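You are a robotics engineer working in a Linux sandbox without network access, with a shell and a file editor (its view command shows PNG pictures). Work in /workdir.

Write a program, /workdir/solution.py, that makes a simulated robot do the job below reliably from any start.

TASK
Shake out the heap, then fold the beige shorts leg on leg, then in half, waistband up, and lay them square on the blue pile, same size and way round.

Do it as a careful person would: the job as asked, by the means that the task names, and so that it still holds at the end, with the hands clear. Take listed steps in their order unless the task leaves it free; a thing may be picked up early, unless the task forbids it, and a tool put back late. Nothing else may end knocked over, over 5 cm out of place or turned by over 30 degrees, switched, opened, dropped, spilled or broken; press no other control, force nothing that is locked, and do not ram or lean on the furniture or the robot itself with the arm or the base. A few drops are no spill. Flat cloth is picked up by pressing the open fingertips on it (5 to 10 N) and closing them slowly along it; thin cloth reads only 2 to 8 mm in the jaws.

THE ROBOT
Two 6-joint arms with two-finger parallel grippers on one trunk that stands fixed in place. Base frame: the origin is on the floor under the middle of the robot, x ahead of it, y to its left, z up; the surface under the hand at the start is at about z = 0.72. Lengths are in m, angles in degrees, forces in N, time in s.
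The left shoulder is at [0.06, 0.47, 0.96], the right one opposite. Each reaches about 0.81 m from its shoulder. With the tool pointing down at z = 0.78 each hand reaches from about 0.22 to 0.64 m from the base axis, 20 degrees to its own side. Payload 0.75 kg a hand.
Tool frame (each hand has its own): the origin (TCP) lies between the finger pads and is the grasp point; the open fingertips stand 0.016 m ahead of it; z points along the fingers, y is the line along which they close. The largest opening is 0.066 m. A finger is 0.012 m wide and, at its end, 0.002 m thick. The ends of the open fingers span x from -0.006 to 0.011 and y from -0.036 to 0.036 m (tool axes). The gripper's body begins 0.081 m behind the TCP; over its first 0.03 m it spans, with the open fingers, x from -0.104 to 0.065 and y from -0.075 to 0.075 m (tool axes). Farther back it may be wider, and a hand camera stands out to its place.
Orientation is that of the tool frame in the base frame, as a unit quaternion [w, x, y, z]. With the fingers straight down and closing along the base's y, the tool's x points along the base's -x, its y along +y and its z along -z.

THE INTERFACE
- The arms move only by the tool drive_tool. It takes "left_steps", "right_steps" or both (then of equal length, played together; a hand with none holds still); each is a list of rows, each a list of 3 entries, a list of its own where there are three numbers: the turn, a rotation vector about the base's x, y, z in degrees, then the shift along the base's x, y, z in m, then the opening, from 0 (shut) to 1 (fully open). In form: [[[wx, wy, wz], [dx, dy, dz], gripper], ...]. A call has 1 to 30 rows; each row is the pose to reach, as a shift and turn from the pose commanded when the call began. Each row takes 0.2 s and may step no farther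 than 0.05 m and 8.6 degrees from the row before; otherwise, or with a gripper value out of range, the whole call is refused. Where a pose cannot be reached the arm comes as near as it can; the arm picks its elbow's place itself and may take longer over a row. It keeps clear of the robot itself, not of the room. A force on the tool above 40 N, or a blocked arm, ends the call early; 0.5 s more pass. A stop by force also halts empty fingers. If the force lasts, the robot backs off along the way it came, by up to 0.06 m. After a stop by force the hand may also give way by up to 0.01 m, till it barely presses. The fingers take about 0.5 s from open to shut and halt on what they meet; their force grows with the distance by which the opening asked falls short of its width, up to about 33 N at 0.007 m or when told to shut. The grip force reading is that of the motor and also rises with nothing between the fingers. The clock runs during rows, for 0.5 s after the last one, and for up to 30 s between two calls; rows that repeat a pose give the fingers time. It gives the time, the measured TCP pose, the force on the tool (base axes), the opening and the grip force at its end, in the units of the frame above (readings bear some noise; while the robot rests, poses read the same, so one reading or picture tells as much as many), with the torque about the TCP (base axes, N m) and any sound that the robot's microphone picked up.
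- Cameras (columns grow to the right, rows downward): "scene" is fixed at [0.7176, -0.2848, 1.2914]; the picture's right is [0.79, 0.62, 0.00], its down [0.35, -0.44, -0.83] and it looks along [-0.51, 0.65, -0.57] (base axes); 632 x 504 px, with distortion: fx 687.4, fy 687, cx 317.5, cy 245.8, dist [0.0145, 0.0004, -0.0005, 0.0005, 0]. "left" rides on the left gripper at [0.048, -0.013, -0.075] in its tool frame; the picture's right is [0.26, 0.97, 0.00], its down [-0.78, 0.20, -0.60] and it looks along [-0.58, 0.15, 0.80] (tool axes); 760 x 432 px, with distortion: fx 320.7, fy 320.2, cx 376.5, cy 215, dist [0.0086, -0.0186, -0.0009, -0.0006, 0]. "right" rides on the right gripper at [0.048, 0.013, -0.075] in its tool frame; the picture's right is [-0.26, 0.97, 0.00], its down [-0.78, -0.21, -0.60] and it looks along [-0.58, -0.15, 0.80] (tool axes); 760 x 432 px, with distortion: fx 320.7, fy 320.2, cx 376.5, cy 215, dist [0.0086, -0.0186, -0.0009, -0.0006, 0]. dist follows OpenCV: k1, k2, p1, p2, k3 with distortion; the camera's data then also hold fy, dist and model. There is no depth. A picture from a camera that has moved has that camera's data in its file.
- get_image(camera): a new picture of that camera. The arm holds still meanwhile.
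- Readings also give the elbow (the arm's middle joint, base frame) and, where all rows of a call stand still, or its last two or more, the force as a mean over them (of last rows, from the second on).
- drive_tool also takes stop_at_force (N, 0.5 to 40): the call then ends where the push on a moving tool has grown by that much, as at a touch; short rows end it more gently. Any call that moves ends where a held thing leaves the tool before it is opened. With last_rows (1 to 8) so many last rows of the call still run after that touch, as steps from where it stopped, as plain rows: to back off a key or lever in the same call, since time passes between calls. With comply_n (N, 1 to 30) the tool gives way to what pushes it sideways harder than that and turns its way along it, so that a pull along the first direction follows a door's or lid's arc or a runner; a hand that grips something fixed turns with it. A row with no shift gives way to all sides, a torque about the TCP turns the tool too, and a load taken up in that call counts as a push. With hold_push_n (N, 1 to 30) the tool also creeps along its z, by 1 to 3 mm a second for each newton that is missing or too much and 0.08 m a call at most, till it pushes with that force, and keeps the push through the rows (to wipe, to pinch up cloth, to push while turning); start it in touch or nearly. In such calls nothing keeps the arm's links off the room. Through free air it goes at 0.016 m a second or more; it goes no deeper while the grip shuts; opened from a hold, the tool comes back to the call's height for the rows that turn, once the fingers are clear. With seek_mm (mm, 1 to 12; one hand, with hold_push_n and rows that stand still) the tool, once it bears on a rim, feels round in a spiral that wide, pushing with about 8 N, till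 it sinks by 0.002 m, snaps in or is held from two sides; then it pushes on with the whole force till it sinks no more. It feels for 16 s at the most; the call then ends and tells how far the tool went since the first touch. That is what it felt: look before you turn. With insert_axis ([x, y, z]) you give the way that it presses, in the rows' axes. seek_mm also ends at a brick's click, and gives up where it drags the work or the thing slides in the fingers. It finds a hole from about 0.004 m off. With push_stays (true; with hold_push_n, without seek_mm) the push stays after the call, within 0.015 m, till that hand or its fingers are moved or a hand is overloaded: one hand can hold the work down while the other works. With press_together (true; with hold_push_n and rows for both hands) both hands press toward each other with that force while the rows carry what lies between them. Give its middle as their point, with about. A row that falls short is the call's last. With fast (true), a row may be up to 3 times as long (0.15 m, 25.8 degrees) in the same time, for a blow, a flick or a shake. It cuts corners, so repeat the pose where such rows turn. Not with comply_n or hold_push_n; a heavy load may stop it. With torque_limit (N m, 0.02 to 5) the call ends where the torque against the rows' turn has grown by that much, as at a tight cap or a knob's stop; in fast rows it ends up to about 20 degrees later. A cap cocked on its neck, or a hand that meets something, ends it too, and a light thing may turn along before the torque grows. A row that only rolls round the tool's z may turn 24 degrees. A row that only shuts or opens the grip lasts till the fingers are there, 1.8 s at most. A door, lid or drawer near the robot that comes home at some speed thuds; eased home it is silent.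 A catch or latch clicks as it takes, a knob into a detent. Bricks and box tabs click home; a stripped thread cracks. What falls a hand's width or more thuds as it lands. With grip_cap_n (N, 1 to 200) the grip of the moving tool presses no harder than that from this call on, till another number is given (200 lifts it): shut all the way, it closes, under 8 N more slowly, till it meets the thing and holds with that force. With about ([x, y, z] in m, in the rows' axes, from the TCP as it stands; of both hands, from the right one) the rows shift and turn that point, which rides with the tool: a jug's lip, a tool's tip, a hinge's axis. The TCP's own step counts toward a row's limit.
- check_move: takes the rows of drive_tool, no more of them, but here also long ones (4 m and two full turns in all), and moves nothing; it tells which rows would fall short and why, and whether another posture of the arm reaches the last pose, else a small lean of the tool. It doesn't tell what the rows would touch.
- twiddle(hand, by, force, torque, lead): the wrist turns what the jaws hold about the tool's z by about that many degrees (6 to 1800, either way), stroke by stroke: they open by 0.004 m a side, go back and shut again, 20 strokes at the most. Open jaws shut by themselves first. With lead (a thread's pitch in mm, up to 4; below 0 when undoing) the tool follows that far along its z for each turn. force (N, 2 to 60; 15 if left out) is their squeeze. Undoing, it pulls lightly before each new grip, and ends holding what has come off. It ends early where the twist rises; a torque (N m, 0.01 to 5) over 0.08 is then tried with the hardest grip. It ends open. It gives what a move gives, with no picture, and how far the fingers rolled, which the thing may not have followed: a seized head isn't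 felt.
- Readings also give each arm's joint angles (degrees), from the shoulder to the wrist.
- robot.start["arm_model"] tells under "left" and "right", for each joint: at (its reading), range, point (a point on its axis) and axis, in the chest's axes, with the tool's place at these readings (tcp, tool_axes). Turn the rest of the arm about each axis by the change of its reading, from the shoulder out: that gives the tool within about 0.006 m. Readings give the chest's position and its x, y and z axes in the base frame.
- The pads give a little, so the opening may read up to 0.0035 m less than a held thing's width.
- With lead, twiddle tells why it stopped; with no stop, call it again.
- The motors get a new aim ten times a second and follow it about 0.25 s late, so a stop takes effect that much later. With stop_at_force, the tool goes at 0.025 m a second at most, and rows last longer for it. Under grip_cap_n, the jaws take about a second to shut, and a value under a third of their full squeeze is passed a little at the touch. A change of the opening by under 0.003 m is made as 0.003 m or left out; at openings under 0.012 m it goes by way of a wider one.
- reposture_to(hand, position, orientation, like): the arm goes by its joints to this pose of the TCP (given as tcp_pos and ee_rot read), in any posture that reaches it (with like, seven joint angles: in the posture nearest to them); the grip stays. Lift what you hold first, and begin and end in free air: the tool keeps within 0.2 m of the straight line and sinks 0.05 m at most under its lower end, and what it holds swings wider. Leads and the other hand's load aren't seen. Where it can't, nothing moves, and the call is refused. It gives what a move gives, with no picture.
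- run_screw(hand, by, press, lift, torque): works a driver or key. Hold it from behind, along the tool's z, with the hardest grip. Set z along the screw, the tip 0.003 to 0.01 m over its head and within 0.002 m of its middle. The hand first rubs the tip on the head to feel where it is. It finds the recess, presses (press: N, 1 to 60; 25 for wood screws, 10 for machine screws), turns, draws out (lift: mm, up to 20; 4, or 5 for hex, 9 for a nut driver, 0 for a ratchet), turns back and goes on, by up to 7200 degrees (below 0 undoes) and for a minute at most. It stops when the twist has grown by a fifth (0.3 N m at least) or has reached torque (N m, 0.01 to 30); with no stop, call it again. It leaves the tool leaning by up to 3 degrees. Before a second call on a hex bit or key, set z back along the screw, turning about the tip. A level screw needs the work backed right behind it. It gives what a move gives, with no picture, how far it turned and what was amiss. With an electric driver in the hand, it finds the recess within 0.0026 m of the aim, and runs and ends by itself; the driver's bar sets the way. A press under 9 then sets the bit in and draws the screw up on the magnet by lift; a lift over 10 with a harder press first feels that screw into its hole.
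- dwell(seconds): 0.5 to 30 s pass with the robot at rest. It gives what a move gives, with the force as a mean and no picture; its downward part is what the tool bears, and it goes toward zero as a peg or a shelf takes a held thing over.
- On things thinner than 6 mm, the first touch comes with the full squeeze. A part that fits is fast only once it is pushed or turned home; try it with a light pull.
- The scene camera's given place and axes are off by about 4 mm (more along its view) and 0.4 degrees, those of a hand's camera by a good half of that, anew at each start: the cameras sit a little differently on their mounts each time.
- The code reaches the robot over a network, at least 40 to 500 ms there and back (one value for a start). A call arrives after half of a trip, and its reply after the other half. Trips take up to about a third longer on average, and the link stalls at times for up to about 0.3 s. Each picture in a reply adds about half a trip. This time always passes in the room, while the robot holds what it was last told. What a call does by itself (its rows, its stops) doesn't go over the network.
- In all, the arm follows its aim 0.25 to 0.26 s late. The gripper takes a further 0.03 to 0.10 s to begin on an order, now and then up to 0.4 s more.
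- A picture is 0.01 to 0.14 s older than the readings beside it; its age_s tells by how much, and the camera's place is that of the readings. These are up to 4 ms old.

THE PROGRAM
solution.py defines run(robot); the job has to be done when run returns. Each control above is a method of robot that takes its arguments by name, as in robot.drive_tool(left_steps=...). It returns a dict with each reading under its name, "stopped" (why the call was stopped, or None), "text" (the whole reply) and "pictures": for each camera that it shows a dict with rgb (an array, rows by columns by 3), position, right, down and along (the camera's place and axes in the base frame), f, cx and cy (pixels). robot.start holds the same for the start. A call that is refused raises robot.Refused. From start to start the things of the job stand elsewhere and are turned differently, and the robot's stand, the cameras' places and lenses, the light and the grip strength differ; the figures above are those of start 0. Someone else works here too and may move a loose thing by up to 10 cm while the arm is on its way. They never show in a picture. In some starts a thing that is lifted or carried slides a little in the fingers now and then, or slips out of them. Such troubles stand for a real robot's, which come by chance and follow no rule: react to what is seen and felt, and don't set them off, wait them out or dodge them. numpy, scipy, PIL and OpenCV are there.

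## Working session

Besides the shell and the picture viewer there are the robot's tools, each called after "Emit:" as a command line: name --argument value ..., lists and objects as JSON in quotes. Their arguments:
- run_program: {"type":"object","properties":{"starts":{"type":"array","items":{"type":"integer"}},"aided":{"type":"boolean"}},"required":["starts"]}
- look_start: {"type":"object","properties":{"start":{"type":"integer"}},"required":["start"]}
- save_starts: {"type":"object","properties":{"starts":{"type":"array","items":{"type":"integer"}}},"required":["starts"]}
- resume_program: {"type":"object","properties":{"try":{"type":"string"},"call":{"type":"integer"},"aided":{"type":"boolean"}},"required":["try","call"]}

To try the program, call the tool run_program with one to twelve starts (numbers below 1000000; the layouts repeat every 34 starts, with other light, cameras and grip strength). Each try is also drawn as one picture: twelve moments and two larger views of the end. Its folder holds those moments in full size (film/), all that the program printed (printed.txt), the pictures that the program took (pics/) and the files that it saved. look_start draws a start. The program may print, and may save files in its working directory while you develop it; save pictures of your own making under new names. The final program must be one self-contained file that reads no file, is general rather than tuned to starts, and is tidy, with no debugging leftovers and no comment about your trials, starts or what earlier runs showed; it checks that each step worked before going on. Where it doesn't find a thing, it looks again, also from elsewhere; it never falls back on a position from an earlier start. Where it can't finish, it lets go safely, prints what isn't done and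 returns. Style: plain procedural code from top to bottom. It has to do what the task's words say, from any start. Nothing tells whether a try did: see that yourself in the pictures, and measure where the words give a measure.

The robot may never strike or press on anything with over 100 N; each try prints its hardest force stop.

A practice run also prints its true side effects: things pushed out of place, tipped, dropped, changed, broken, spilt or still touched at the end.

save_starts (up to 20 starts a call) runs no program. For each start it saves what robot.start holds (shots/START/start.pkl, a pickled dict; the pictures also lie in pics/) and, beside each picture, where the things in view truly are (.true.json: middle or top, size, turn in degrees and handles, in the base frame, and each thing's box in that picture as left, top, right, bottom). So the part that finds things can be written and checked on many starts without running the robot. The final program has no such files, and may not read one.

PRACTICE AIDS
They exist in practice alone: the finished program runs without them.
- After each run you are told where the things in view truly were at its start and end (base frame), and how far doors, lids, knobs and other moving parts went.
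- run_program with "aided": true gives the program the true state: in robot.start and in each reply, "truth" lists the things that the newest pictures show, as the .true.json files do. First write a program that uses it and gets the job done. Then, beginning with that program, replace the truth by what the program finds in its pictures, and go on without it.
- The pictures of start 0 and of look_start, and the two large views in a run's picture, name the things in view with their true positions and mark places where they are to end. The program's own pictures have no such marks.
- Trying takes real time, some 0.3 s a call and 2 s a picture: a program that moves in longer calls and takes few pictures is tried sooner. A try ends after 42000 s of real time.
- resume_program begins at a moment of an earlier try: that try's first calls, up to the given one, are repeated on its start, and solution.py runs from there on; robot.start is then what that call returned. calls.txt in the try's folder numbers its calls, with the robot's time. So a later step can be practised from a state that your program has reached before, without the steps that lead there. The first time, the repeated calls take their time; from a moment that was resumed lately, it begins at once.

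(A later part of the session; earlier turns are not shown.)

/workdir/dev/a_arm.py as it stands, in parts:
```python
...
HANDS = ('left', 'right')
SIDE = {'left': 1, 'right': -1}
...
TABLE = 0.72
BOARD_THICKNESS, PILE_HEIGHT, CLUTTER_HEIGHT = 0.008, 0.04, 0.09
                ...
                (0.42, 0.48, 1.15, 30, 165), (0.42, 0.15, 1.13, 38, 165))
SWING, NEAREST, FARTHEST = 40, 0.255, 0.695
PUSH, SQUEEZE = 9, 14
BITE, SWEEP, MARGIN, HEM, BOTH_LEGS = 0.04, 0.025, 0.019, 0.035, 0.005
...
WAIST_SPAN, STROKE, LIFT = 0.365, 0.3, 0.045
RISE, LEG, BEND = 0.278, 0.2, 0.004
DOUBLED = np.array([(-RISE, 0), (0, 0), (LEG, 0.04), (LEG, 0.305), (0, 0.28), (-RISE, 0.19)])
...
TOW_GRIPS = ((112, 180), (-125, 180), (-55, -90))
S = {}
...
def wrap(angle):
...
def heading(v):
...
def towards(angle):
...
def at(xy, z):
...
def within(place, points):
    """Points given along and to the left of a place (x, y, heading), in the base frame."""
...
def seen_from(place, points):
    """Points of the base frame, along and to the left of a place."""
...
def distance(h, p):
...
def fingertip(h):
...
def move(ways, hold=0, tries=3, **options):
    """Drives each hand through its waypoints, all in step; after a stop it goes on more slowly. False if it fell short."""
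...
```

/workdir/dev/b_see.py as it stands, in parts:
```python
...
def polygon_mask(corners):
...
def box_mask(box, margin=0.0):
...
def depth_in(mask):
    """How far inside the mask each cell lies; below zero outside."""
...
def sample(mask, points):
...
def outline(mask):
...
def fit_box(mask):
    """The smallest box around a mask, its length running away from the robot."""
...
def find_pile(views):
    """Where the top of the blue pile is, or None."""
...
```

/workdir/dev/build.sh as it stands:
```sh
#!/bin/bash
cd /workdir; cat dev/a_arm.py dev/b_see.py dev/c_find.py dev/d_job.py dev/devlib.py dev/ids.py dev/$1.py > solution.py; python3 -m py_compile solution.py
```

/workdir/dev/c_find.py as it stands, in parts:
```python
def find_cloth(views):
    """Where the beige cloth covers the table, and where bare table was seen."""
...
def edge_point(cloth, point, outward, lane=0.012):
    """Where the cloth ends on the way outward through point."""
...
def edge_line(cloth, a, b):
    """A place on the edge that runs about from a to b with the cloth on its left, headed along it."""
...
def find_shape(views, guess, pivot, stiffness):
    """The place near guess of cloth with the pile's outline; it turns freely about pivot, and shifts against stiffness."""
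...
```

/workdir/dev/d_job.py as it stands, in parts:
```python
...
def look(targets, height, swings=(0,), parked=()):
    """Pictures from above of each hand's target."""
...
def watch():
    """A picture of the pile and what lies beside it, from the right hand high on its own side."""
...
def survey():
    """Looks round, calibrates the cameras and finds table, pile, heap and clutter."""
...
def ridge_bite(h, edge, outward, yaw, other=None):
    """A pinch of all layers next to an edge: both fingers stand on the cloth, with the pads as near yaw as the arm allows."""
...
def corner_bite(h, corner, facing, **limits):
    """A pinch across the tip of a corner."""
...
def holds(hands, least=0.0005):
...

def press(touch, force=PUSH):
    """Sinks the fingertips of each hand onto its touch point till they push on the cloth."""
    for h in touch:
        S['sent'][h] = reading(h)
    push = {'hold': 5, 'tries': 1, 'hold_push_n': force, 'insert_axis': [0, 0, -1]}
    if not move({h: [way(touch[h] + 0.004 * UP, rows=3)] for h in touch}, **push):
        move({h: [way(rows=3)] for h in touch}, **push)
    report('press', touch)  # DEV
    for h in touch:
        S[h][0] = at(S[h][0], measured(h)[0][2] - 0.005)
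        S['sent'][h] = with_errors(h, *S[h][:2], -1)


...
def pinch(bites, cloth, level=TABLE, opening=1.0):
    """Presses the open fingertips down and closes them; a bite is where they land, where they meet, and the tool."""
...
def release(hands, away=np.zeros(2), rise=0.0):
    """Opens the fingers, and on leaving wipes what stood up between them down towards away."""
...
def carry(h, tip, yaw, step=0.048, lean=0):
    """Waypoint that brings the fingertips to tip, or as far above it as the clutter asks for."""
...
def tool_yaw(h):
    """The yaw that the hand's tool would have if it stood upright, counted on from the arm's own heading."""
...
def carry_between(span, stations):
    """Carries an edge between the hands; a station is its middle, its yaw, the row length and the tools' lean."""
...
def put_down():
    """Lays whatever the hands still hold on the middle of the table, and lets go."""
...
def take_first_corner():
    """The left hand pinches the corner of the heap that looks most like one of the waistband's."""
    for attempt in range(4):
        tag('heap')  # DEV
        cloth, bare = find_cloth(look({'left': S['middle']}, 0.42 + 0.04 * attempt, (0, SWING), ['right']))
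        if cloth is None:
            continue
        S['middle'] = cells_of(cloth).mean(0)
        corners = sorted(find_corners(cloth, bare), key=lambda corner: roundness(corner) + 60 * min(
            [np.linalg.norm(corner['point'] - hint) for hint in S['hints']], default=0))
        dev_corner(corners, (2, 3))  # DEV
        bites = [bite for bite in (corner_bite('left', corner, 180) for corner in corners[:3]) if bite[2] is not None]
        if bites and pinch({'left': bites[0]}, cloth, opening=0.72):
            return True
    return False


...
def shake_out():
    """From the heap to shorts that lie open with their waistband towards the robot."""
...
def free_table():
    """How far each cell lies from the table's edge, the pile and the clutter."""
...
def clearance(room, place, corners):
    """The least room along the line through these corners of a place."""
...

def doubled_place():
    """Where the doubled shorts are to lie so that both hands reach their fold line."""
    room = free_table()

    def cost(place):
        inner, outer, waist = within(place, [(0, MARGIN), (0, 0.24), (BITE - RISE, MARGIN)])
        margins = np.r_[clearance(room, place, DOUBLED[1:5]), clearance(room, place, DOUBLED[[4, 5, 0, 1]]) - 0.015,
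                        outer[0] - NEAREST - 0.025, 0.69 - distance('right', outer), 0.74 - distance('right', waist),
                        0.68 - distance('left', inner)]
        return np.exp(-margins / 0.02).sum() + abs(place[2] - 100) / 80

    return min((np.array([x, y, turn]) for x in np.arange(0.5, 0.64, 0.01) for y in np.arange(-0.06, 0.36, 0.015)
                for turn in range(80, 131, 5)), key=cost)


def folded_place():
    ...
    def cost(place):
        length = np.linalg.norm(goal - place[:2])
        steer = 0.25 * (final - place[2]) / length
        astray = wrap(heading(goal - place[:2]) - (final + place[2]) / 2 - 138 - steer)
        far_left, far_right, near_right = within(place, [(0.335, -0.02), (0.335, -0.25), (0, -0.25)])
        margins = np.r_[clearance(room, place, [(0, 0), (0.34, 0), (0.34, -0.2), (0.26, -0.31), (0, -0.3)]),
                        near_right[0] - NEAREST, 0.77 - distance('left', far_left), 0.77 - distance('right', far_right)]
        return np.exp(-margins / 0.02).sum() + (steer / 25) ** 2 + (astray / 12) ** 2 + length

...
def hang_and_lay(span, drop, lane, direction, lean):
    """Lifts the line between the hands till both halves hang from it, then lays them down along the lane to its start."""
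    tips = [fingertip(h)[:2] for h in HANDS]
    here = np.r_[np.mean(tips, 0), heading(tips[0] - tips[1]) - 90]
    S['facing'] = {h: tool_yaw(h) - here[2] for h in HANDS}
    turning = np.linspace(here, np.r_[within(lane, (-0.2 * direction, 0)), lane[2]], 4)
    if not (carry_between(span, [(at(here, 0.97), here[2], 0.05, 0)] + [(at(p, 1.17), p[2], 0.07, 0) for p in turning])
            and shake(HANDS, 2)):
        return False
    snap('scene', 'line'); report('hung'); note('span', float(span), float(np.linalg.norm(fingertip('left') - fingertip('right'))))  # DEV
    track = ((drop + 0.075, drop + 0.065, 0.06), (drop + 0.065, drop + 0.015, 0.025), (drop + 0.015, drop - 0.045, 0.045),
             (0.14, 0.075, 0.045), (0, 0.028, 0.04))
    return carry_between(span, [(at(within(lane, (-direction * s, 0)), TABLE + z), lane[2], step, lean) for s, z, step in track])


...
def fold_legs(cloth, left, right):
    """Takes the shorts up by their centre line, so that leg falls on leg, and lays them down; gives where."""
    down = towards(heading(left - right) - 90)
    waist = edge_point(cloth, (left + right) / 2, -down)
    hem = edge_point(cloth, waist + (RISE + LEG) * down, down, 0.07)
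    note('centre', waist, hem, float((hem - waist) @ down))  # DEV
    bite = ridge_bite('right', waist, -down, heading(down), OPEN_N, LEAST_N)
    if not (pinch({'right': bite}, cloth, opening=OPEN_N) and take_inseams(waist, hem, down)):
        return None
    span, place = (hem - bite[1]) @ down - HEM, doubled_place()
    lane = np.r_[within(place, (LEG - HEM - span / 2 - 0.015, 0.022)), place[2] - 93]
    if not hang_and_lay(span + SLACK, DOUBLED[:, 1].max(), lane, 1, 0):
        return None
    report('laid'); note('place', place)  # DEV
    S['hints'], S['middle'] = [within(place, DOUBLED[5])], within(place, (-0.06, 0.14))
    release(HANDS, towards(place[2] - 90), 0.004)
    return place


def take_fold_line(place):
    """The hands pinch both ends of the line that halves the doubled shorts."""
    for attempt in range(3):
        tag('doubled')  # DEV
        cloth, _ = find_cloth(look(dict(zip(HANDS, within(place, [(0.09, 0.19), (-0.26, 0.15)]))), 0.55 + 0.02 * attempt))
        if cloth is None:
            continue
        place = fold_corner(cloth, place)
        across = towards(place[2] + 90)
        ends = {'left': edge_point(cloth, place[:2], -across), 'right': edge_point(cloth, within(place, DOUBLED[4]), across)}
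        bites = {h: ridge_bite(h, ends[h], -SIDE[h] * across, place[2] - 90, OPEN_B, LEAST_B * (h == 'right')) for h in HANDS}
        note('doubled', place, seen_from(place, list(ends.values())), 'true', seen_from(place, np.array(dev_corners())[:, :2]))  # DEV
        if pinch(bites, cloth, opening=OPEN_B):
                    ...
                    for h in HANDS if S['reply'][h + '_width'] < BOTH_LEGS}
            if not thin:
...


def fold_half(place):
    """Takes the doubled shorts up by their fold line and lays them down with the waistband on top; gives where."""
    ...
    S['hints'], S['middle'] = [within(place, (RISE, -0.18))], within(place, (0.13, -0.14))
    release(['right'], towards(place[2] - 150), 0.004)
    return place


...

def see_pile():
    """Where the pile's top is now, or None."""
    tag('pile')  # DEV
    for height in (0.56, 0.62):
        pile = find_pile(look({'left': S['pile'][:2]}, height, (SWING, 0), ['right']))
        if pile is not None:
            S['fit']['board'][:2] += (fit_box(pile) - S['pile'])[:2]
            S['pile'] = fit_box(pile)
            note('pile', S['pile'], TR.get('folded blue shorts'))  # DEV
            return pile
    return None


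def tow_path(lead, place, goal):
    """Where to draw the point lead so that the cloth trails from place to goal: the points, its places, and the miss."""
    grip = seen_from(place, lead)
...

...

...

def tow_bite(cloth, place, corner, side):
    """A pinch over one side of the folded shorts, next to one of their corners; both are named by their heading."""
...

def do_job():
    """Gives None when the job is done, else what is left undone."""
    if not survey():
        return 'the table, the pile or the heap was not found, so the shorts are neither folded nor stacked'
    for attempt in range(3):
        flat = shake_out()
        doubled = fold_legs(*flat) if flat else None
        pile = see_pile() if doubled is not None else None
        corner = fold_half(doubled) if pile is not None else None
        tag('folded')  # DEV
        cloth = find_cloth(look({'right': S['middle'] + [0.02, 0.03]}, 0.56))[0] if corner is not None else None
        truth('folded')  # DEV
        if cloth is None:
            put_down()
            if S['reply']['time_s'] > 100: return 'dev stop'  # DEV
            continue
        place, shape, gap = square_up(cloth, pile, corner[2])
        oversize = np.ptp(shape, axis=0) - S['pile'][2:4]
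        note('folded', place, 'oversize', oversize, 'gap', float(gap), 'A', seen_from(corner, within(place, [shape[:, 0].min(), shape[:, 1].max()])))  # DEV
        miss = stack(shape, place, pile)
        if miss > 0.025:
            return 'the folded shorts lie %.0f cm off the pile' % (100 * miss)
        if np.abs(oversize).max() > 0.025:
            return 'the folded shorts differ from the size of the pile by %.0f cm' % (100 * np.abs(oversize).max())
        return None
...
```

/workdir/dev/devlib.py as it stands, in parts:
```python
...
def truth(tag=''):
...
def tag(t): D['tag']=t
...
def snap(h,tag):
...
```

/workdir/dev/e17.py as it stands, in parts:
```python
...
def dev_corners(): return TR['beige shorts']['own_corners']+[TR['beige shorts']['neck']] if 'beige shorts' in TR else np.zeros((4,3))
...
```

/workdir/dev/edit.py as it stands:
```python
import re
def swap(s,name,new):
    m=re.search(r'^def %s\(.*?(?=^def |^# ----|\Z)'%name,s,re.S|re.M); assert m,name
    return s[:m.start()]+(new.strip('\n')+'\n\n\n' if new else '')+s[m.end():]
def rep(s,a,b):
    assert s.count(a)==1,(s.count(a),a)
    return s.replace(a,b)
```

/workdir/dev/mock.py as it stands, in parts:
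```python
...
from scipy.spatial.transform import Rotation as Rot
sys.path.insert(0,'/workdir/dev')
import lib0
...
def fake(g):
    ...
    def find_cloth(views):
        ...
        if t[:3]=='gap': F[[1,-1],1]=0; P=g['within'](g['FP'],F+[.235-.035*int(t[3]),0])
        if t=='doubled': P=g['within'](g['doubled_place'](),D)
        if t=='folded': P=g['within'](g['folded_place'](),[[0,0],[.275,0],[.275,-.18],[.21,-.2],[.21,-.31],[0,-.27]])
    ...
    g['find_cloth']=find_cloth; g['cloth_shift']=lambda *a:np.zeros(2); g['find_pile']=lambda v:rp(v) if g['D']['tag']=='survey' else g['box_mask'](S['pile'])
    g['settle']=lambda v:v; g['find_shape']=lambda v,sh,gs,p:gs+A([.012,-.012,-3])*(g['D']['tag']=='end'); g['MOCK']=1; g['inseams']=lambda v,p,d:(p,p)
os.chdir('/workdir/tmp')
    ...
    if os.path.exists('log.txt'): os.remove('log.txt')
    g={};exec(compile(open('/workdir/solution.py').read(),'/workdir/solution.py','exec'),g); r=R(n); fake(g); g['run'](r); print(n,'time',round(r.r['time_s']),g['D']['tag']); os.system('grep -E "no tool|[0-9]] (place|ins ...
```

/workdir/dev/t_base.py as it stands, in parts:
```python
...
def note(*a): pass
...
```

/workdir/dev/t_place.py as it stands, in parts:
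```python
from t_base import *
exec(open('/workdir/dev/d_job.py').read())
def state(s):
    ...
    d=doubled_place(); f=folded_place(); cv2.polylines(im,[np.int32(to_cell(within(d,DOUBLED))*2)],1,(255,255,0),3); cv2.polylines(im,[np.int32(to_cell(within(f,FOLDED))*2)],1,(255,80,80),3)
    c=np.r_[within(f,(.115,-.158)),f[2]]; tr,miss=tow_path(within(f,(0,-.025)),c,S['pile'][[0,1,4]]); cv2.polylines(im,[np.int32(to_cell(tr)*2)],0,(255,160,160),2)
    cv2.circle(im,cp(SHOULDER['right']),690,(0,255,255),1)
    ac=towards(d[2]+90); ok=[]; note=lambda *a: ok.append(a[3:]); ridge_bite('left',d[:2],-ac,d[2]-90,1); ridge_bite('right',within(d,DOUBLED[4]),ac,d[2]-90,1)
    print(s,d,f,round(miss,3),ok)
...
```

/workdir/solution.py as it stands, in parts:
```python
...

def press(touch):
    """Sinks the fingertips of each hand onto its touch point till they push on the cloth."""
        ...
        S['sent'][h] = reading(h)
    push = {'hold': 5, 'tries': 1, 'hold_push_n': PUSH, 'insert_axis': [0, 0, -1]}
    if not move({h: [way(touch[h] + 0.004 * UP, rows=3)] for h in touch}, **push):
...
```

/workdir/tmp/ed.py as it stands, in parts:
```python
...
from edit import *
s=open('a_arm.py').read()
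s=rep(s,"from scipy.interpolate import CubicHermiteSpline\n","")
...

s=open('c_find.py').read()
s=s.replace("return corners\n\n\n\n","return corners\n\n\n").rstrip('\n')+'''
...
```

View /workdir/tmp/a.png

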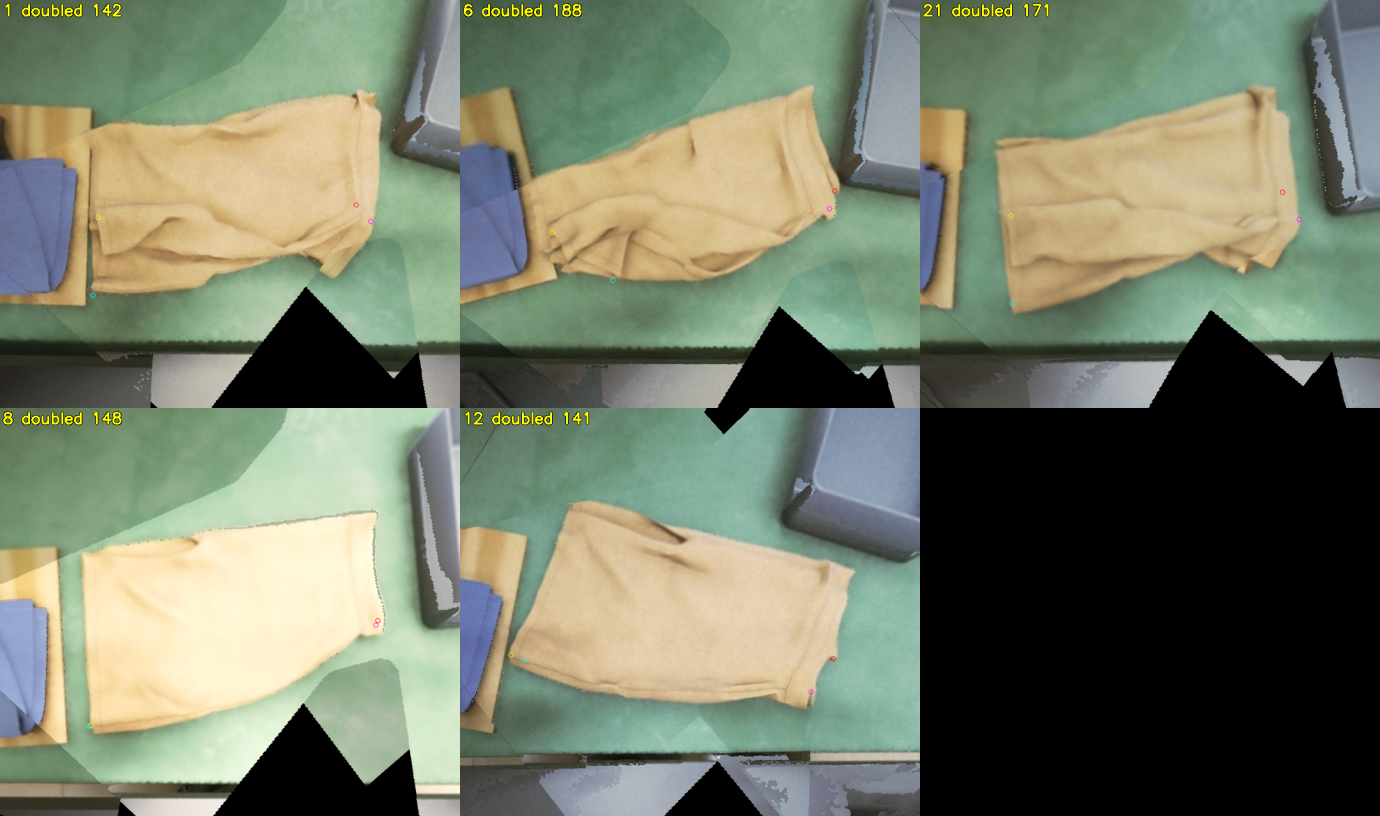

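```bash
cd /workdir/dev; cat > /tmp/ed4.py <<'EOF'
import sys; sys.path.insert(0,'/workdir/dev')
from edit import *
s=open('d_job.py').read()
s=swap(s,'wipe','')
s=rep(s,'def press(touch, force=PUSH):','def press(touch):')
s=rep(s,"'hold_push_n': force,","'hold_push_n': PUSH,")
s=swap(s,'doubled_place','''
def doubled_place():
    """Where the doubled shorts are to lie so that there is room to lay them and both hands reach their fold line."""
    room = free_table()

    def cost(place):
        inner, outer, waist, hem = within(place, [(0, MARGIN), (0, 0.24), (BITE - RISE, BITE), (LEG - HEM, BITE)])
        margins = np.r_[clearance(room, place, DOUBLED[1:5]), clearance(room, place, DOUBLED[[4, 5, 0, 1]]) - 0.015,
                        outer[0] - NEAREST - 0.025, 0.73 - distance('right', waist), 0.68 - distance('left', inner),
                        hem[0] - 0.5]
        return np.exp(-margins / 0.02).sum() + np.logaddexp(0, (distance('right', outer) - 0.68) / 0.015) + abs(place[2] - 95) / 80

    return min((np.array([x, y, turn]) for x in np.arange(0.52, 0.64, 0.01) for y in np.arange(-0.06, 0.36, 0.015)
                for turn in range(80, 116, 5)), key=cost)
''')
s=rep(s,"""        steer = 0.25 * (final - place[2]) / length
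        astray = wrap(heading(goal - place[:2]) - (final + place[2]) / 2 - 138 - steer)""",
"""        steer = 0.19 * (final - place[2]) / length
        astray = wrap(heading(goal - place[:2]) - (final + place[2]) / 2 - 123 - steer)""")
s=rep(s,"""    return carry_between(span, [(at(within(lane, (-direction * s, 0)), TABLE + z), lane[2], step, lean) for s, z, step in track])
""","""    scale = min(direction, (within(lane, (0, span / 2))[0] - STAND) / (track[0][0] * towards(lane[2])[0]))
    return carry_between(span, [(at(within(lane, (-scale * s, 0)), TABLE + z), lane[2], step, lean) for s, z, step in track])
""")
s=rep(s,"heading(down), OPEN_N, LEAST_N)","heading(down))")
s=rep(s,"cloth, opening=OPEN_N)","cloth)")
s=rep(s,"lane = np.r_[within(place, (LEG - HEM - span / 2 - 0.015, 0.022)), place[2] - 93]","lane = np.r_[within(place, (LEG - HEM - span / 2 - 0.015, BITE)), place[2] - 88]")
s=swap(s,'take_fold_line','''
def draw_nearer(cloth, place, length):
    """The left hand draws the doubled shorts by their side seam towards the right one; gives where they then lie."""
    across, shift = towards(place[2] + 90), -length * towards(place[2])
    bite = ridge_bite('left', edge_point(cloth, within(place, (-0.09, 0.26)), across), across, place[2] - 90)
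    if not pinch({'left': bite}, cloth):
        return place
    move({'left': [carry('left', at(bite[1] + shift, TABLE + z), tool_yaw('left'), 0.02) for z in (0.03, 0.018)]})
    release(['left'], -towards(place[2]))
    return place + np.r_[0.7 * shift, 60 * length]


def take_fold_line(place):
    """The hands pinch both ends of the line that halves the doubled shorts, if these lie neatly."""
    drawn = False
    for attempt in range(4):
        tag('doubled')  # DEV
        cloth, _ = find_cloth(look(dict(zip(HANDS, within(place, [(0.09, 0.19), (-0.26, 0.15)]))), 0.55 + 0.01 * attempt))
        if cloth is None:
            continue
        place = fold_corner(cloth, place, drawn)
        across = towards(place[2] + 90)
        ends = {h: edge_point(cloth, within(place, end), -SIDE[h] * across)
                for h, end in zip(HANDS, ((-SLANT / 2, 0), DOUBLED[4] + (SLANT, 0)))}
        note('doubled', place, seen_from(place, list(ends.values())), 'true', seen_from(place, np.array(dev_corners())[:, :2]))  # DEV
        if not 0.255 < np.linalg.norm(ends['left'] - ends['right']) < 0.32:
            return False
        bites = {h: ridge_bite(h, ends[h], -SIDE[h] * across, place[2] - 90, other)
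                 for h, other in zip(HANDS, (None, ends['left']))}
        if bites['right'][2] is None:
            tag('draw')  # DEV
            place, drawn = draw_nearer(cloth, place, np.clip(1.4 * (distance('right', bites['right'][0]) - 0.67), 0.03, 0.12)), True
        elif pinch(bites, cloth):
            thin = {h: ridge_bite(h, ends[h] + 0.01 * SIDE[h] * across, -SIDE[h] * across, place[2] - 90, other)
                    for h, other in zip(HANDS, (None, ends['left'])) if S['reply'][h + '_width'] < BOTH_LEGS}
            if not thin:
                return True
            release(thin)
            return pinch(thin, None)
    return False
''')
s=rep(s,"towards(place[2] - 150)","towards(place[2] - 135)")
s=swap(s,'see_pile','''
def see_pile():
    """Finds where the pile's top is now, and its outline."""
    tag('pile')  # DEV
    for height in (0.56, 0.62):
        pile = find_pile(look({'left': S['pile'][:2]}, height, (SWING, 0), ['right']))
        if pile is not None:
            S['fit']['board'][:2] += (fit_box(pile) - S['pile'])[:2]
            S['pile'] = fit_box(pile)
            S['goal'] = S['pile'][[0, 1, 4]]
            S['shape'] = seen_from(S['goal'], outline(pile))
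            note('pile', S['pile'], TR.get('folded blue shorts'))  # DEV
            return True
    return False
''')
s=swap(s,'tow_path','''
def tow_path(lead, place):
    """Where to draw the point lead so that the cloth trails from place onto the pile: the places on the way, and the miss."""
    grip = seen_from(place, lead)
    arm = grip - HEAVIEST
    trail = np.linalg.norm(arm) + 0.007 / np.linalg.norm(arm)

    def follow(x):
        points, turns = [lead], [place[2]]
        for steer in np.interp(np.linspace(0, 5, 20), range(6), x[1:]):
            points.append(points[-1] + x[0] / 20 * towards(turns[-1] + heading(arm) + steer))
            turns.append(turns[-1] + np.degrees(x[0] / 20 * towards(steer)[1] / trail))
        last = np.r_[within(np.r_[points[-1], turns[-1]], -grip), turns[-1]]
        return np.c_[points, turns], (last - S['goal']) * [1, 1, 0.003]

    length = np.linalg.norm((S['goal'] - place)[:2]) + 0.01
    best = least_squares(lambda x: np.r_[follow(x)[1] / 0.003, x[1:] / 60, x[0] / 0.3], np.r_[length, np.linspace(-30, 30, 6)],
                         bounds=([0] + [-45] * 6, [1.7 * length + 0.05] + [45] * 6), x_scale=[0.1] + [20] * 6, max_nfev=30)
    track, miss = follow(best.x)
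    return track, np.linalg.norm(miss)
''')
s=swap(s,'tow','''
def tow(place, side, stages):
    """Draws the folded shorts onto the pile by what the left hand holds, steering by the right hand's camera."""
    slope, grip = depth_in(box_mask(S['pile'])), seen_from(place, fingertip('left')[:2])
    yaw = tool_yaw('left') - place[2]
    tag('carry')  # DEV
    for rows in stages:
        lead = fingertip('left')[:2]
        track, miss = tow_path(lead, place)
        if np.linalg.norm(track[-1, :2] - lead) < 0.005 or not holds(['left']):
            break
        stops = track[rows:0:-max(1, int(0.035 / np.linalg.norm(track[1, :2] - lead)))][::-1]
        heights = TABLE + np.interp(sample(slope, stops), (-0.12, -0.06), (0.035, PILE_HEIGHT + LIFT))
        move({'left': [carry('left', at(stop, z), yaw + stop[2]) for stop, z in zip(stops, heights)]})
        hand = np.r_[fingertip('left')[:2], stops[-1, 2]]
        place = find_shape([watch()], np.r_[within(hand, -grip), hand[2]], hand[:2], 4)
        note('towed', float(miss), 'aim', stops[-1], 'hand', fingertip('left'), 'seen', place, 'grip', seen_from(place, hand[:2]))  # DEV
    move({'left': [carry('left', at(fingertip('left'), TABLE + PILE_HEIGHT + 0.014), yaw + place[2], 0.02)]})
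    release(['left'], towards(place[2] + side))
    return place
''')
s=swap(s,'stack','''
def stack(place):
    """Brings the folded shorts onto the pile and squares them up; gives how far their edges are off."""
    side = 165
    for attempt in range(4):
        if holds(['left']):
            place = tow(place, side, (14, 20, 20) if sample(box_mask(S['pile']), place) else (8, 7, 8, 10, 14, 20))
        tag('end')  # DEV
        place = find_shape(look({'left': place[:2]}, 0.56, (SWING, 0), ['right']), place, place[:2], 0.3)
        miss = np.abs(seen_from(S['goal'], within(place, S['shape'])) - S['shape']).max()
        note('stacked', place - S['goal'], float(miss)); truth('end'); snap('scene', 'final')  # DEV
        if attempt == 1 or S['reply']['time_s'] > 215: break  # DEV
        if miss < 0.013 + 0.002 * attempt or attempt == 3:
            break
        cloth = polygon_mask(within(place, S['shape']))
        bite, side = min(((tow_bite(cloth, place, *grip), grip[1]) for grip in TOW_GRIPS),
                         key=lambda choice: tow_path(choice[0][1], place)[1] + (choice[0][2] is None))
        pinch({'left': bite}, cloth, TABLE + (PILE_HEIGHT + 0.008) * sample(box_mask(S['pile']), bite[1]))
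    return miss
''')
s=swap(s,'do_job','''
def do_job():
    """Gives None when the job is done, else what is left undone."""
    if not survey():
        return 'the table, the pile or the heap was not found, so the shorts are neither folded nor stacked'
    for attempt in range(3):
        flat = shake_out()
        doubled = fold_legs(*flat) if flat else None
        corner = fold_half(doubled) if doubled is not None and see_pile() else None
        if corner is None:
            put_down()
            if S['reply']['time_s'] > 100: return 'dev stop'  # DEV
            continue
        tag('folded')  # DEV
        hand = np.r_[fingertip('left')[:2], corner[2]]
        guess = np.r_[within(hand, S['pile'][2:4] * [0.5, -0.5] - [0.03, -0.04]), corner[2]]
        place = find_shape(look({'right': S['middle'] + [0.02, 0.03]}, 0.56), guess, hand[:2], 1)
        note('folded', place, 'grip', seen_from(place, hand[:2])); truth('folded')  # DEV
        miss = stack(place)
        if miss > 0.025:
            return 'the folded shorts lie %.0f cm off the pile' % (100 * miss)
        return None
    return 'the shorts could not be folded, and they are not on the pile'
''')
open('d_job.py','w').write(s)
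s=open('c_find.py').read()
s=swap(s,'fold_corner','''
def fold_corner(cloth, guess, by_hem):
    """Where the second fold is to meet the first one, headed down the legs; measured from the waistband or the hem."""
    end, offset = ([(LEG, 0.07), (LEG, 0.25)], BEND - LEG) if by_hem else ([(-RISE, 0.18), (-RISE, 0.04)], S['pile'][2] + BEND)
    for _ in range(2):
        fold = edge_line(cloth, *within(guess, [(-0.12 if by_hem else -0.25, 0), (0.06, 0)]))
        edge = edge_line(cloth, *within(guess, end))
        guess = np.r_[within(fold, (seen_from(fold, edge[:2])[0] + offset, 0)), fold[2]]
    return guess
''')
open('c_find.py','w').write(s)
s=open('a_arm.py').read()
s=rep(s,"SWING, NEAREST, FARTHEST = 40, 0.255, 0.695","SWING, STAND, NEAREST, FARTHEST = 40, 0.155, 0.255, 0.695")
s=rep(s,"RISE, LEG, BEND = 0.278, 0.2, 0.004","RISE, LEG, BEND, SLANT, HEAVIEST = 0.278, 0.2, 0.004, 0.012, np.array([-0.028, 0])")
open('a_arm.py','w').write(s)
s=open('mock.py').read()
s=rep(s,"lambda v,sh,gs,p:gs+","lambda v,gs,p,k:gs+")
s=rep(s,"if t=='doubled': P=g['within'](g['doubled_place'](),D)","if t=='doubled': g['ND']=g.get('ND',-1)+1; P=g['within'](g['doubled_place']()+g['ND']*A([.015,-.06,4]),D)")
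open('mock.py','w').write(s)
s=open('t_place.py').read()
s=rep(s,"tr,miss=tow_path(within(f,(0,-.025)),c,S['pile'][[0,1,4]])","S['goal']=S['pile'][[0,1,4]]; tr,miss=tow_path(within(f,(0.01,-.035)),c)")
s=rep(s,"d[2]-90,1); ridge_bite('right',within(d,DOUBLED[4]),ac,d[2]-90,1)","d[2]-90); ridge_bite('right',within(d,DOUBLED[4]+[.015,0]),ac,d[2]-90,d[:2])")
open('t_place.py','w').write(s)
EOF
python3 /tmp/ed4.py; python3 t_place.py
```

```text
0 [  0.61   0.2  105.  ] [  0.49   0.37 -40.  ] 0.0 [(0, 12), (20, 40)]
1 [ 0.57  0.18 95.  ] [  0.45   0.32 -25.  ] 0.0 [(0, 0), (40, 44)]
6 [ 0.57  0.27 95.  ] [  0.51   0.44 -45.  ] 0.0 [(0, 0), (90, None)]
8 [ 0.59  0.14 95.  ] [  0.45   0.32 -25.  ] 0.0 [(0, 12), (20, 36)]
12 [ 0.53  0.01 80.  ] [  0.4    0.24 -15.  ] 0.0 [(0, 24), (40, 24)]
14 [  0.6    0.16 100.  ] [  0.46   0.34 -30.  ] 0.0 [(0, 12), (20, 40)]
10 [ 0.61  0.14 95.  ] [  0.43   0.28 -20.  ] 0.0 [(0, 20), (20, 40)]
21 [  0.57   0.22 100.  ] [  0.46   0.4  -35.  ] 0.0 [(0, 0), (90, None)]
3 [ 0.59  0.04 95.  ] [  0.45   0.25 -15.  ] 0.005 [(10, 32), (0, 12)]
5 [ 0.52 -0.03 80.  ] [  0.39   0.19 -15.  ] 0.0 [(0, 36), (40, 20)]
17 [ 0.54 -0.01 80.  ] [  0.39   0.19 -10.  ] 0.0 [(0, 36), (30, 20)]
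27 [ 0.59  0.14 95.  ] [  0.43   0.32 -25.  ] 0.0 [(0, 12), (20, 36)]
```

View /workdir/tmp/a.png

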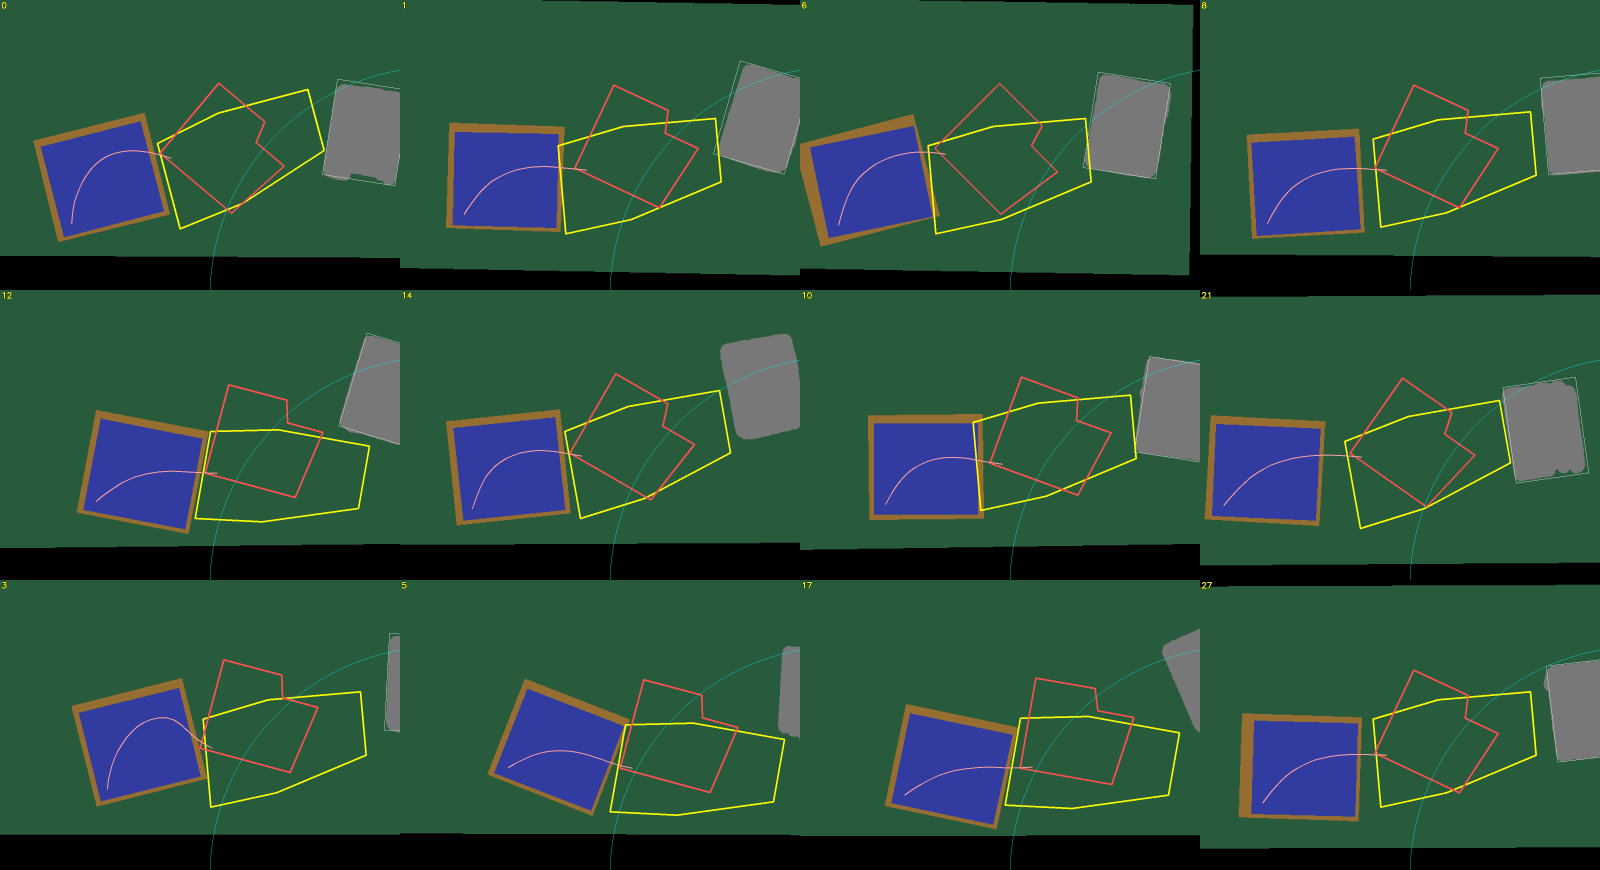

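```bash
cd /workdir/dev; cat > e18.py <<'EOF'
STARTS=[0,1,6,8,12,14,10,21,3,5,17,27]
def variant(v): return dict(SLANT=(0.012,0.024,0.0)[v%3])
def dev_corners(): return TR['beige shorts']['own_corners']+[TR['beige shorts']['neck']] if 'beige shorts' in TR else np.zeros((4,3))
def dev_hang(): pass
EOF
cd /workdir; dev/build.sh e18; (timeout 560 python3 dev/mock.py 0 1 21 5 12 8 > tmp/m1.txt 2>&1 &  timeout 560 python3 dev/mock.py 6 17 3 10 14 27 > tmp/m2.txt 2>&1; wait); cat tmp/m1.txt tmp/m2.txt | grep -v "compute" | cut -c1-160; grep -h compute tmp/m1.txt | head -20
```

```text
[4|95.8] ridge right [0.315, 0.133] 30 28
[5|96.0] ridge right [0.298, 0.036] 0 0
[4|110.2] inseams [0.715, 0.164] 0.12 [0.68, 0.162] [0.68, 0.162] 0.0
[5|110.6] inseams [0.713, 0.072] 0.12 [0.679, 0.069] [0.679, 0.069] 0.0
[5|110.6] no tool {'left': array([0.679, 0.069])}
[5|113.5] inseams [0.679, 0.069] 0.18 [0.643, 0.066] [0.643, 0.066] 0.0
[5|113.5] no tool {'left': array([0.644, 0.066])}
[5|116.2] inseams [0.645, 0.066] 0.22 [0.61, 0.063] [0.61, 0.063] 0.0
[5|131.1] place [0.57, 0.18, 95.0]
[6|137.1] place [0.54, -0.015, 80.0]
[5|142.7] ridge left [0.554, 0.171] 0 0
[5|142.7] ridge right [0.332, 0.188] 60 44
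[5|154.6] ridge left [0.544, 0.17] 0 0
[5|154.6] ridge right [0.346, 0.189] 90 None
[5|157.3] no tool {'left': array([0.544, 0.17 ]), 'right': array([0.346, 0.189])}
[3|97.6] ridge right [0.314, 0.134] 30 28
[3|112.0] inseams [0.713, 0.168] 0.12 [0.678, 0.165] [0.678, 0.165] 0.0
[4|133.1] place [0.57, 0.225, 100.0]
[4|144.7] ridge left [0.553, 0.215] 0 0
[4|144.7] ridge right [0.335, 0.213] 90 None
[4|144.7] ridge left [0.351, 0.1] 0 0
[5|164.2] ridge left [0.566, 0.164] 0 8
[5|164.2] ridge right [0.329, 0.125] 10 28
[5|176.3] ridge left [0.557, 0.161] 0 4
[5|176.3] ridge right [0.338, 0.128] 10 32
[6|196.7] place [0.46, 0.4, -35.0]
[4|97.2] ridge right [0.298, 0.004] 0 0
[4|111.8] inseams [0.714, 0.034] 0.12 [0.679, 0.032] [0.679, 0.032] 0.0
[4|111.8] no tool {'left': array([0.679, 0.032])}
[4|114.7] inseams [0.679, 0.032] 0.18 [0.643, 0.029] [0.643, 0.029] 0.0
[4|114.7] no tool {'left': array([0.644, 0.029])}
[4|117.4] inseams [0.645, 0.029] 0.22 [0.61, 0.027] [0.61, 0.027] 0.0
[4|117.4] no tool {'left': array([0.61 , 0.027])}
[4|120.1] inseams [0.609, 0.027] 0.26 [0.574, 0.024] [0.574, 0.024] 0.0
[5|97.0] ridge right [0.298, 0.049] 0 0
[5|111.6] inseams [0.713, 0.084] 0.12 [0.679, 0.081] [0.679, 0.081] 0.0
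[5|111.6] no tool {'left': array([0.679, 0.081])}
[5|114.5] inseams [0.677, 0.081] 0.18 [0.643, 0.078] [0.643, 0.078] 0.0
[6|135.4] place [0.52, -0.03, 80.0]
[7|147.2] ridge left [0.501, -0.031] 0 40
[7|147.2] ridge right [0.278, 0.023] 30 16
[7|159.1] ridge left [0.491, -0.029] 0 36
[7|159.1] ridge right [0.288, 0.022] 30 20
[7|180.3] place [0.385, 0.19, -15.0]
[5|95.6] ridge right [0.298, 0.075] 0 12
[5|110.2] inseams [0.713, 0.11] 0.12 [0.678, 0.107] [0.678, 0.107] 0.0
[5|110.2] no tool {'left': array([0.678, 0.107])}
[5|113.1] inseams [0.678, 0.107] 0.18 [0.643, 0.104] [0.643, 0.104] 0.0
[5|134.2] place [0.58, 0.12, 90.0]
[4|96.8] ridge right [0.299, 0.061] 0 4
[4|111.4] inseams [0.713, 0.094] 0.12 [0.68, 0.091] [0.68, 0.091] 0.0
[4|111.4] no tool {'left': array([0.678, 0.091])}
[4|114.3] inseams [0.678, 0.091] 0.18 [0.644, 0.088] [0.644, 0.088] 0.0
[5|135.2] place [0.53, 0.015, 80.0]
[5|146.6] ridge left [0.51, 0.013] 0 24
[5|146.6] ridge right [0.297, 0.087] 50 28
[5|158.5] ridge left [0.5, 0.014] 0 20
[5|158.5] ridge right [0.303, 0.086] 40 28
[6|179.5] place [0.4, 0.235, -15.0]
[4|97.2] ridge right [0.299, 0.072] 0 8
[4|111.8] inseams [0.713, 0.104] 0.12 [0.68, 0.102] [0.68, 0.102] 0.0
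[4|111.8] no tool {'left': array([0.678, 0.102])}
[4|114.7] inseams [0.678, 0.102] 0.18 [0.644, 0.099] [0.644, 0.099] 0.0
[4|135.6] place [0.6, 0.135, 95.0]
[5|147.2] ridge left [0.571, 0.129] 0 16
[5|147.2] ridge right [0.338, 0.126] 20 32
[5|159.1] ridge left [0.561, 0.128] 0 12
[5|159.1] ridge right [0.348, 0.127] 20 36
[6|179.9] place [0.43, 0.325, -25.0]
Not done: the folded shorts lie 3 cm off the pile.
0 time 231 end
Not done: dev stop.
1 time 157 hover
21 time 226 end
Not done: the folded shorts lie 4 cm off the pile.
5 time 233 end
Not done: the folded shorts lie 3 cm off the pile.
12 time 232 end
Not done: the folded shorts lie 3 cm off the pile.
8 time 233 end
[5|97.0] ridge right [0.309, 0.119] 20 24
[5|111.4] inseams [0.713, 0.154] 0.12 [0.679, 0.151] [0.679, 0.151] 0.0
[5|95.8] ridge right [0.315, 0.134] 30 28
[6|110.2] inseams [0.713, 0.166] 0.12 [0.68, 0.163] [0.68, 0.163] 0.0
[6|132.5] place [0.61, 0.195, 105.0]
[6|131.5] place [0.57, 0.27, 95.0]
[6|144.1] ridge left [0.592, 0.189] 0 12
[6|144.1] ridge right [0.361, 0.145] 20 40
[6|156.2] ridge left [0.582, 0.186] 0 8
[6|156.2] ridge right [0.375, 0.149] 30 40
[6|143.1] ridge left [0.55, 0.275] 0 0
[6|143.1] ridge right [0.34, 0.257] 90 None
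[6|143.1] ridge left [0.341, 0.167] 0 0
[7|176.8] place [0.475, 0.355, -35.0]
[7|162.8] ridge left [0.565, 0.216] 0 0
[7|162.8] ridge right [0.35, 0.176] 50 44
[7|174.9] ridge left [0.556, 0.214] 0 0
[7|174.9] ridge right [0.368, 0.179] 90 None
[7|177.6] no tool {'left': array([0.556, 0.214]), 'right': array([0.368, 0.179])}
[6|148.9] ridge left [0.52, -0.018] 0 40
[6|148.9] ridge right [0.298, 0.058] 30 24
[6|160.8] ridge left [0.51, -0.016] 0 32
[6|160.8] ridge right [0.313, 0.055] 40 28
[7|181.8] place [0.385, 0.19, -10.0]
[5|141.2] place [0.59, 0.045, 95.0]
[5|152.8] ridge left [0.565, 0.045] 10 32
[5|152.8] ridge right [0.328, 0.024] 0 8
[5|164.7] ridge left [0.561, 0.045] 0 44
[5|164.7] ridge right [0.338, 0.025] 0 8
[6|185.7] place [0.43, 0.235, -15.0]
[6|145.8] ridge left [0.561, 0.116] 0 12
[6|145.8] ridge right [0.331, 0.134] 30 32
[6|157.7] ridge left [0.551, 0.116] 0 12
[6|157.7] ridge right [0.341, 0.134] 30 36
[7|178.7] place [0.43, 0.28, -20.0]
[5|95.6] ridge right [0.309, 0.114] 20 24
[5|110.0] inseams [0.713, 0.149] 0.12 [0.678, 0.146] [0.678, 0.146] 0.0
[5|131.1] place [0.59, 0.165, 100.0]
[6|142.7] ridge left [0.571, 0.162] 0 8
[6|142.7] ridge right [0.342, 0.122] 20 28
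[6|154.8] ridge left [0.561, 0.161] 0 4
[6|154.8] ridge right [0.352, 0.124] 20 32
[7|175.2] place [0.46, 0.34, -30.0]
[4|97.2] ridge right [0.299, 0.072] 0 8
[4|111.8] inseams [0.713, 0.104] 0.12 [0.68, 0.102] [0.68, 0.102] 0.0
[4|111.8] no tool {'left': array([0.678, 0.102])}
[4|114.7] inseams [0.678, 0.102] 0.18 [0.644, 0.099] [0.644, 0.099] 0.0
[4|135.6] place [0.6, 0.135, 95.0]
[5|147.2] ridge left [0.571, 0.129] 0 16
[5|147.2] ridge right [0.338, 0.126] 20 32
[5|159.1] ridge left [0.561, 0.128] 0 12
[5|159.1] ridge right [0.348, 0.127] 20 36
[6|179.9] place [0.43, 0.325, -25.0]
[4|95.6] ridge right [0.298, 0.072] 0 8
[4|110.2] inseams [0.708, 0.108] 0.12 [0.678, 0.105] [0.678, 0.105] 0.0
[4|110.2] no tool {'left': array([0.673, 0.105])}
[4|113.1] inseams [0.677, 0.105] 0.18 [0.643, 0.102] [0.643, 0.102] 0.0
[4|134.2] place [0.59, 0.135, 95.0]
[5|145.8] ridge left [0.571, 0.139] 0 12
[5|145.8] ridge right [0.339, 0.119] 20 28
[5|157.7] ridge left [0.561, 0.138] 0 8
[5|157.7] ridge right [0.349, 0.12] 20 32
[6|178.1] place [0.43, 0.325, -25.0]
Not done: dev stop.
6 time 178 hover
Not done: the folded shorts lie 3 cm off the pile.
17 time 235 end
Not done: the folded shorts lie 3 cm off the pile.
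3 time 241 end
10 time 233 end
14 time 230 end
Not done: the folded shorts lie 3 cm off the pile.
27 time 232 end
   compute 4.9 heap
   compute 3.6 heap
   compute 2.6 heap
   compute 4.5 heap
   compute 3.3 heap
   compute 3.0 heap
```

```bash
cd /workdir/dev; cat > /tmp/ed5.py <<'EOF'
import sys; sys.path.insert(0,'/workdir/dev')
from edit import *
s=open('d_job.py').read()
s=rep(s,"""        bites = {h: ridge_bite(h, ends[h], -SIDE[h] * across, place[2] - 90, other)
                 for h, other in zip(HANDS, (None, ends['left']))}
        if bites['right'][2] is None:""","""        bites, deeper = ({h: ridge_bite(h, ends[h] + inset * SIDE[h] * across, -SIDE[h] * across, place[2] - 90, other)
                          for h, other in zip(HANDS, (None, ends['left']))} for inset in (0, 0.01))
        if None in (bites['right'][2], deeper['right'][2]):""")
s=rep(s,"""            thin = {h: ridge_bite(h, ends[h] + 0.01 * SIDE[h] * across, -SIDE[h] * across, place[2] - 90, other)
                    for h, other in zip(HANDS, (None, ends['left'])) if S['reply'][h + '_width'] < BOTH_LEGS}
""","""            thin = {h: deeper[h] for h in HANDS if not holds([h], BOTH_LEGS)}
""")
s=rep(s,"if None in (bites['right'][2], deeper['right'][2]):","if bites['right'][2] is None or deeper['right'][2] is None:")
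s=rep(s,"""        bites = [bite for bite in (corner_bite('left', corner, 180) for corner in corners[:3]) if bite[2] is not None]
        if bites and pinch({'left': bites[0]}, cloth, opening=0.72):""","""        bites = (corner_bite('left', corner, 180) for corner in corners[:3])
        bite = next((bite for bite in bites if bite[2] is not None), None)
        if bite and pinch({'left': bite}, cloth, opening=0.72):""")
open('d_job.py','w').write(s)
EOF
python3 /tmp/ed5.py; sed -i 's/"no tool|\[0-9\]\] (place|inseams|ridge)"/"[0-9]] (place)"/' mock.py; cd /workdir; dev/build.sh e18; (timeout 560 python3 dev/mock.py 1 21 > tmp/m1.txt 2>&1 &  timeout 560 python3 dev/mock.py 6 17 > tmp/m2.txt 2>&1; wait); cat tmp/m1.txt tmp/m2.txt | cut -c1-160; for f in a_arm c_find d_job; do cp dev/$f.py dev/${f}_022.py; done
```

```text
[7|131.1] place [0.57, 0.18, 95.0]
[7|131.5] place [0.57, 0.27, 95.0]
[8|194.3] place [0.445, 0.34, -30.0]
[6|133.1] place [0.57, 0.225, 100.0]
[7|137.1] place [0.54, -0.015, 80.0]
[8|196.7] place [0.46, 0.4, -35.0]
   compute 6.0 heap
1 time 224 end
   compute 5.1 heap
21 time 226 end
[9|214.6] place [0.505, 0.445, -45.0]
[6|133.1] place [0.57, 0.225, 100.0]
[7|137.1] place [0.54, -0.015, 80.0]
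[8|196.7] place [0.46, 0.4, -35.0]
[8|181.8] place [0.385, 0.19, -10.0]
   compute 6.0 heap
6 time 244 end
   compute 5.3 heap
Not done: the folded shorts lie 3 cm off the pile.
17 time 235 end
```

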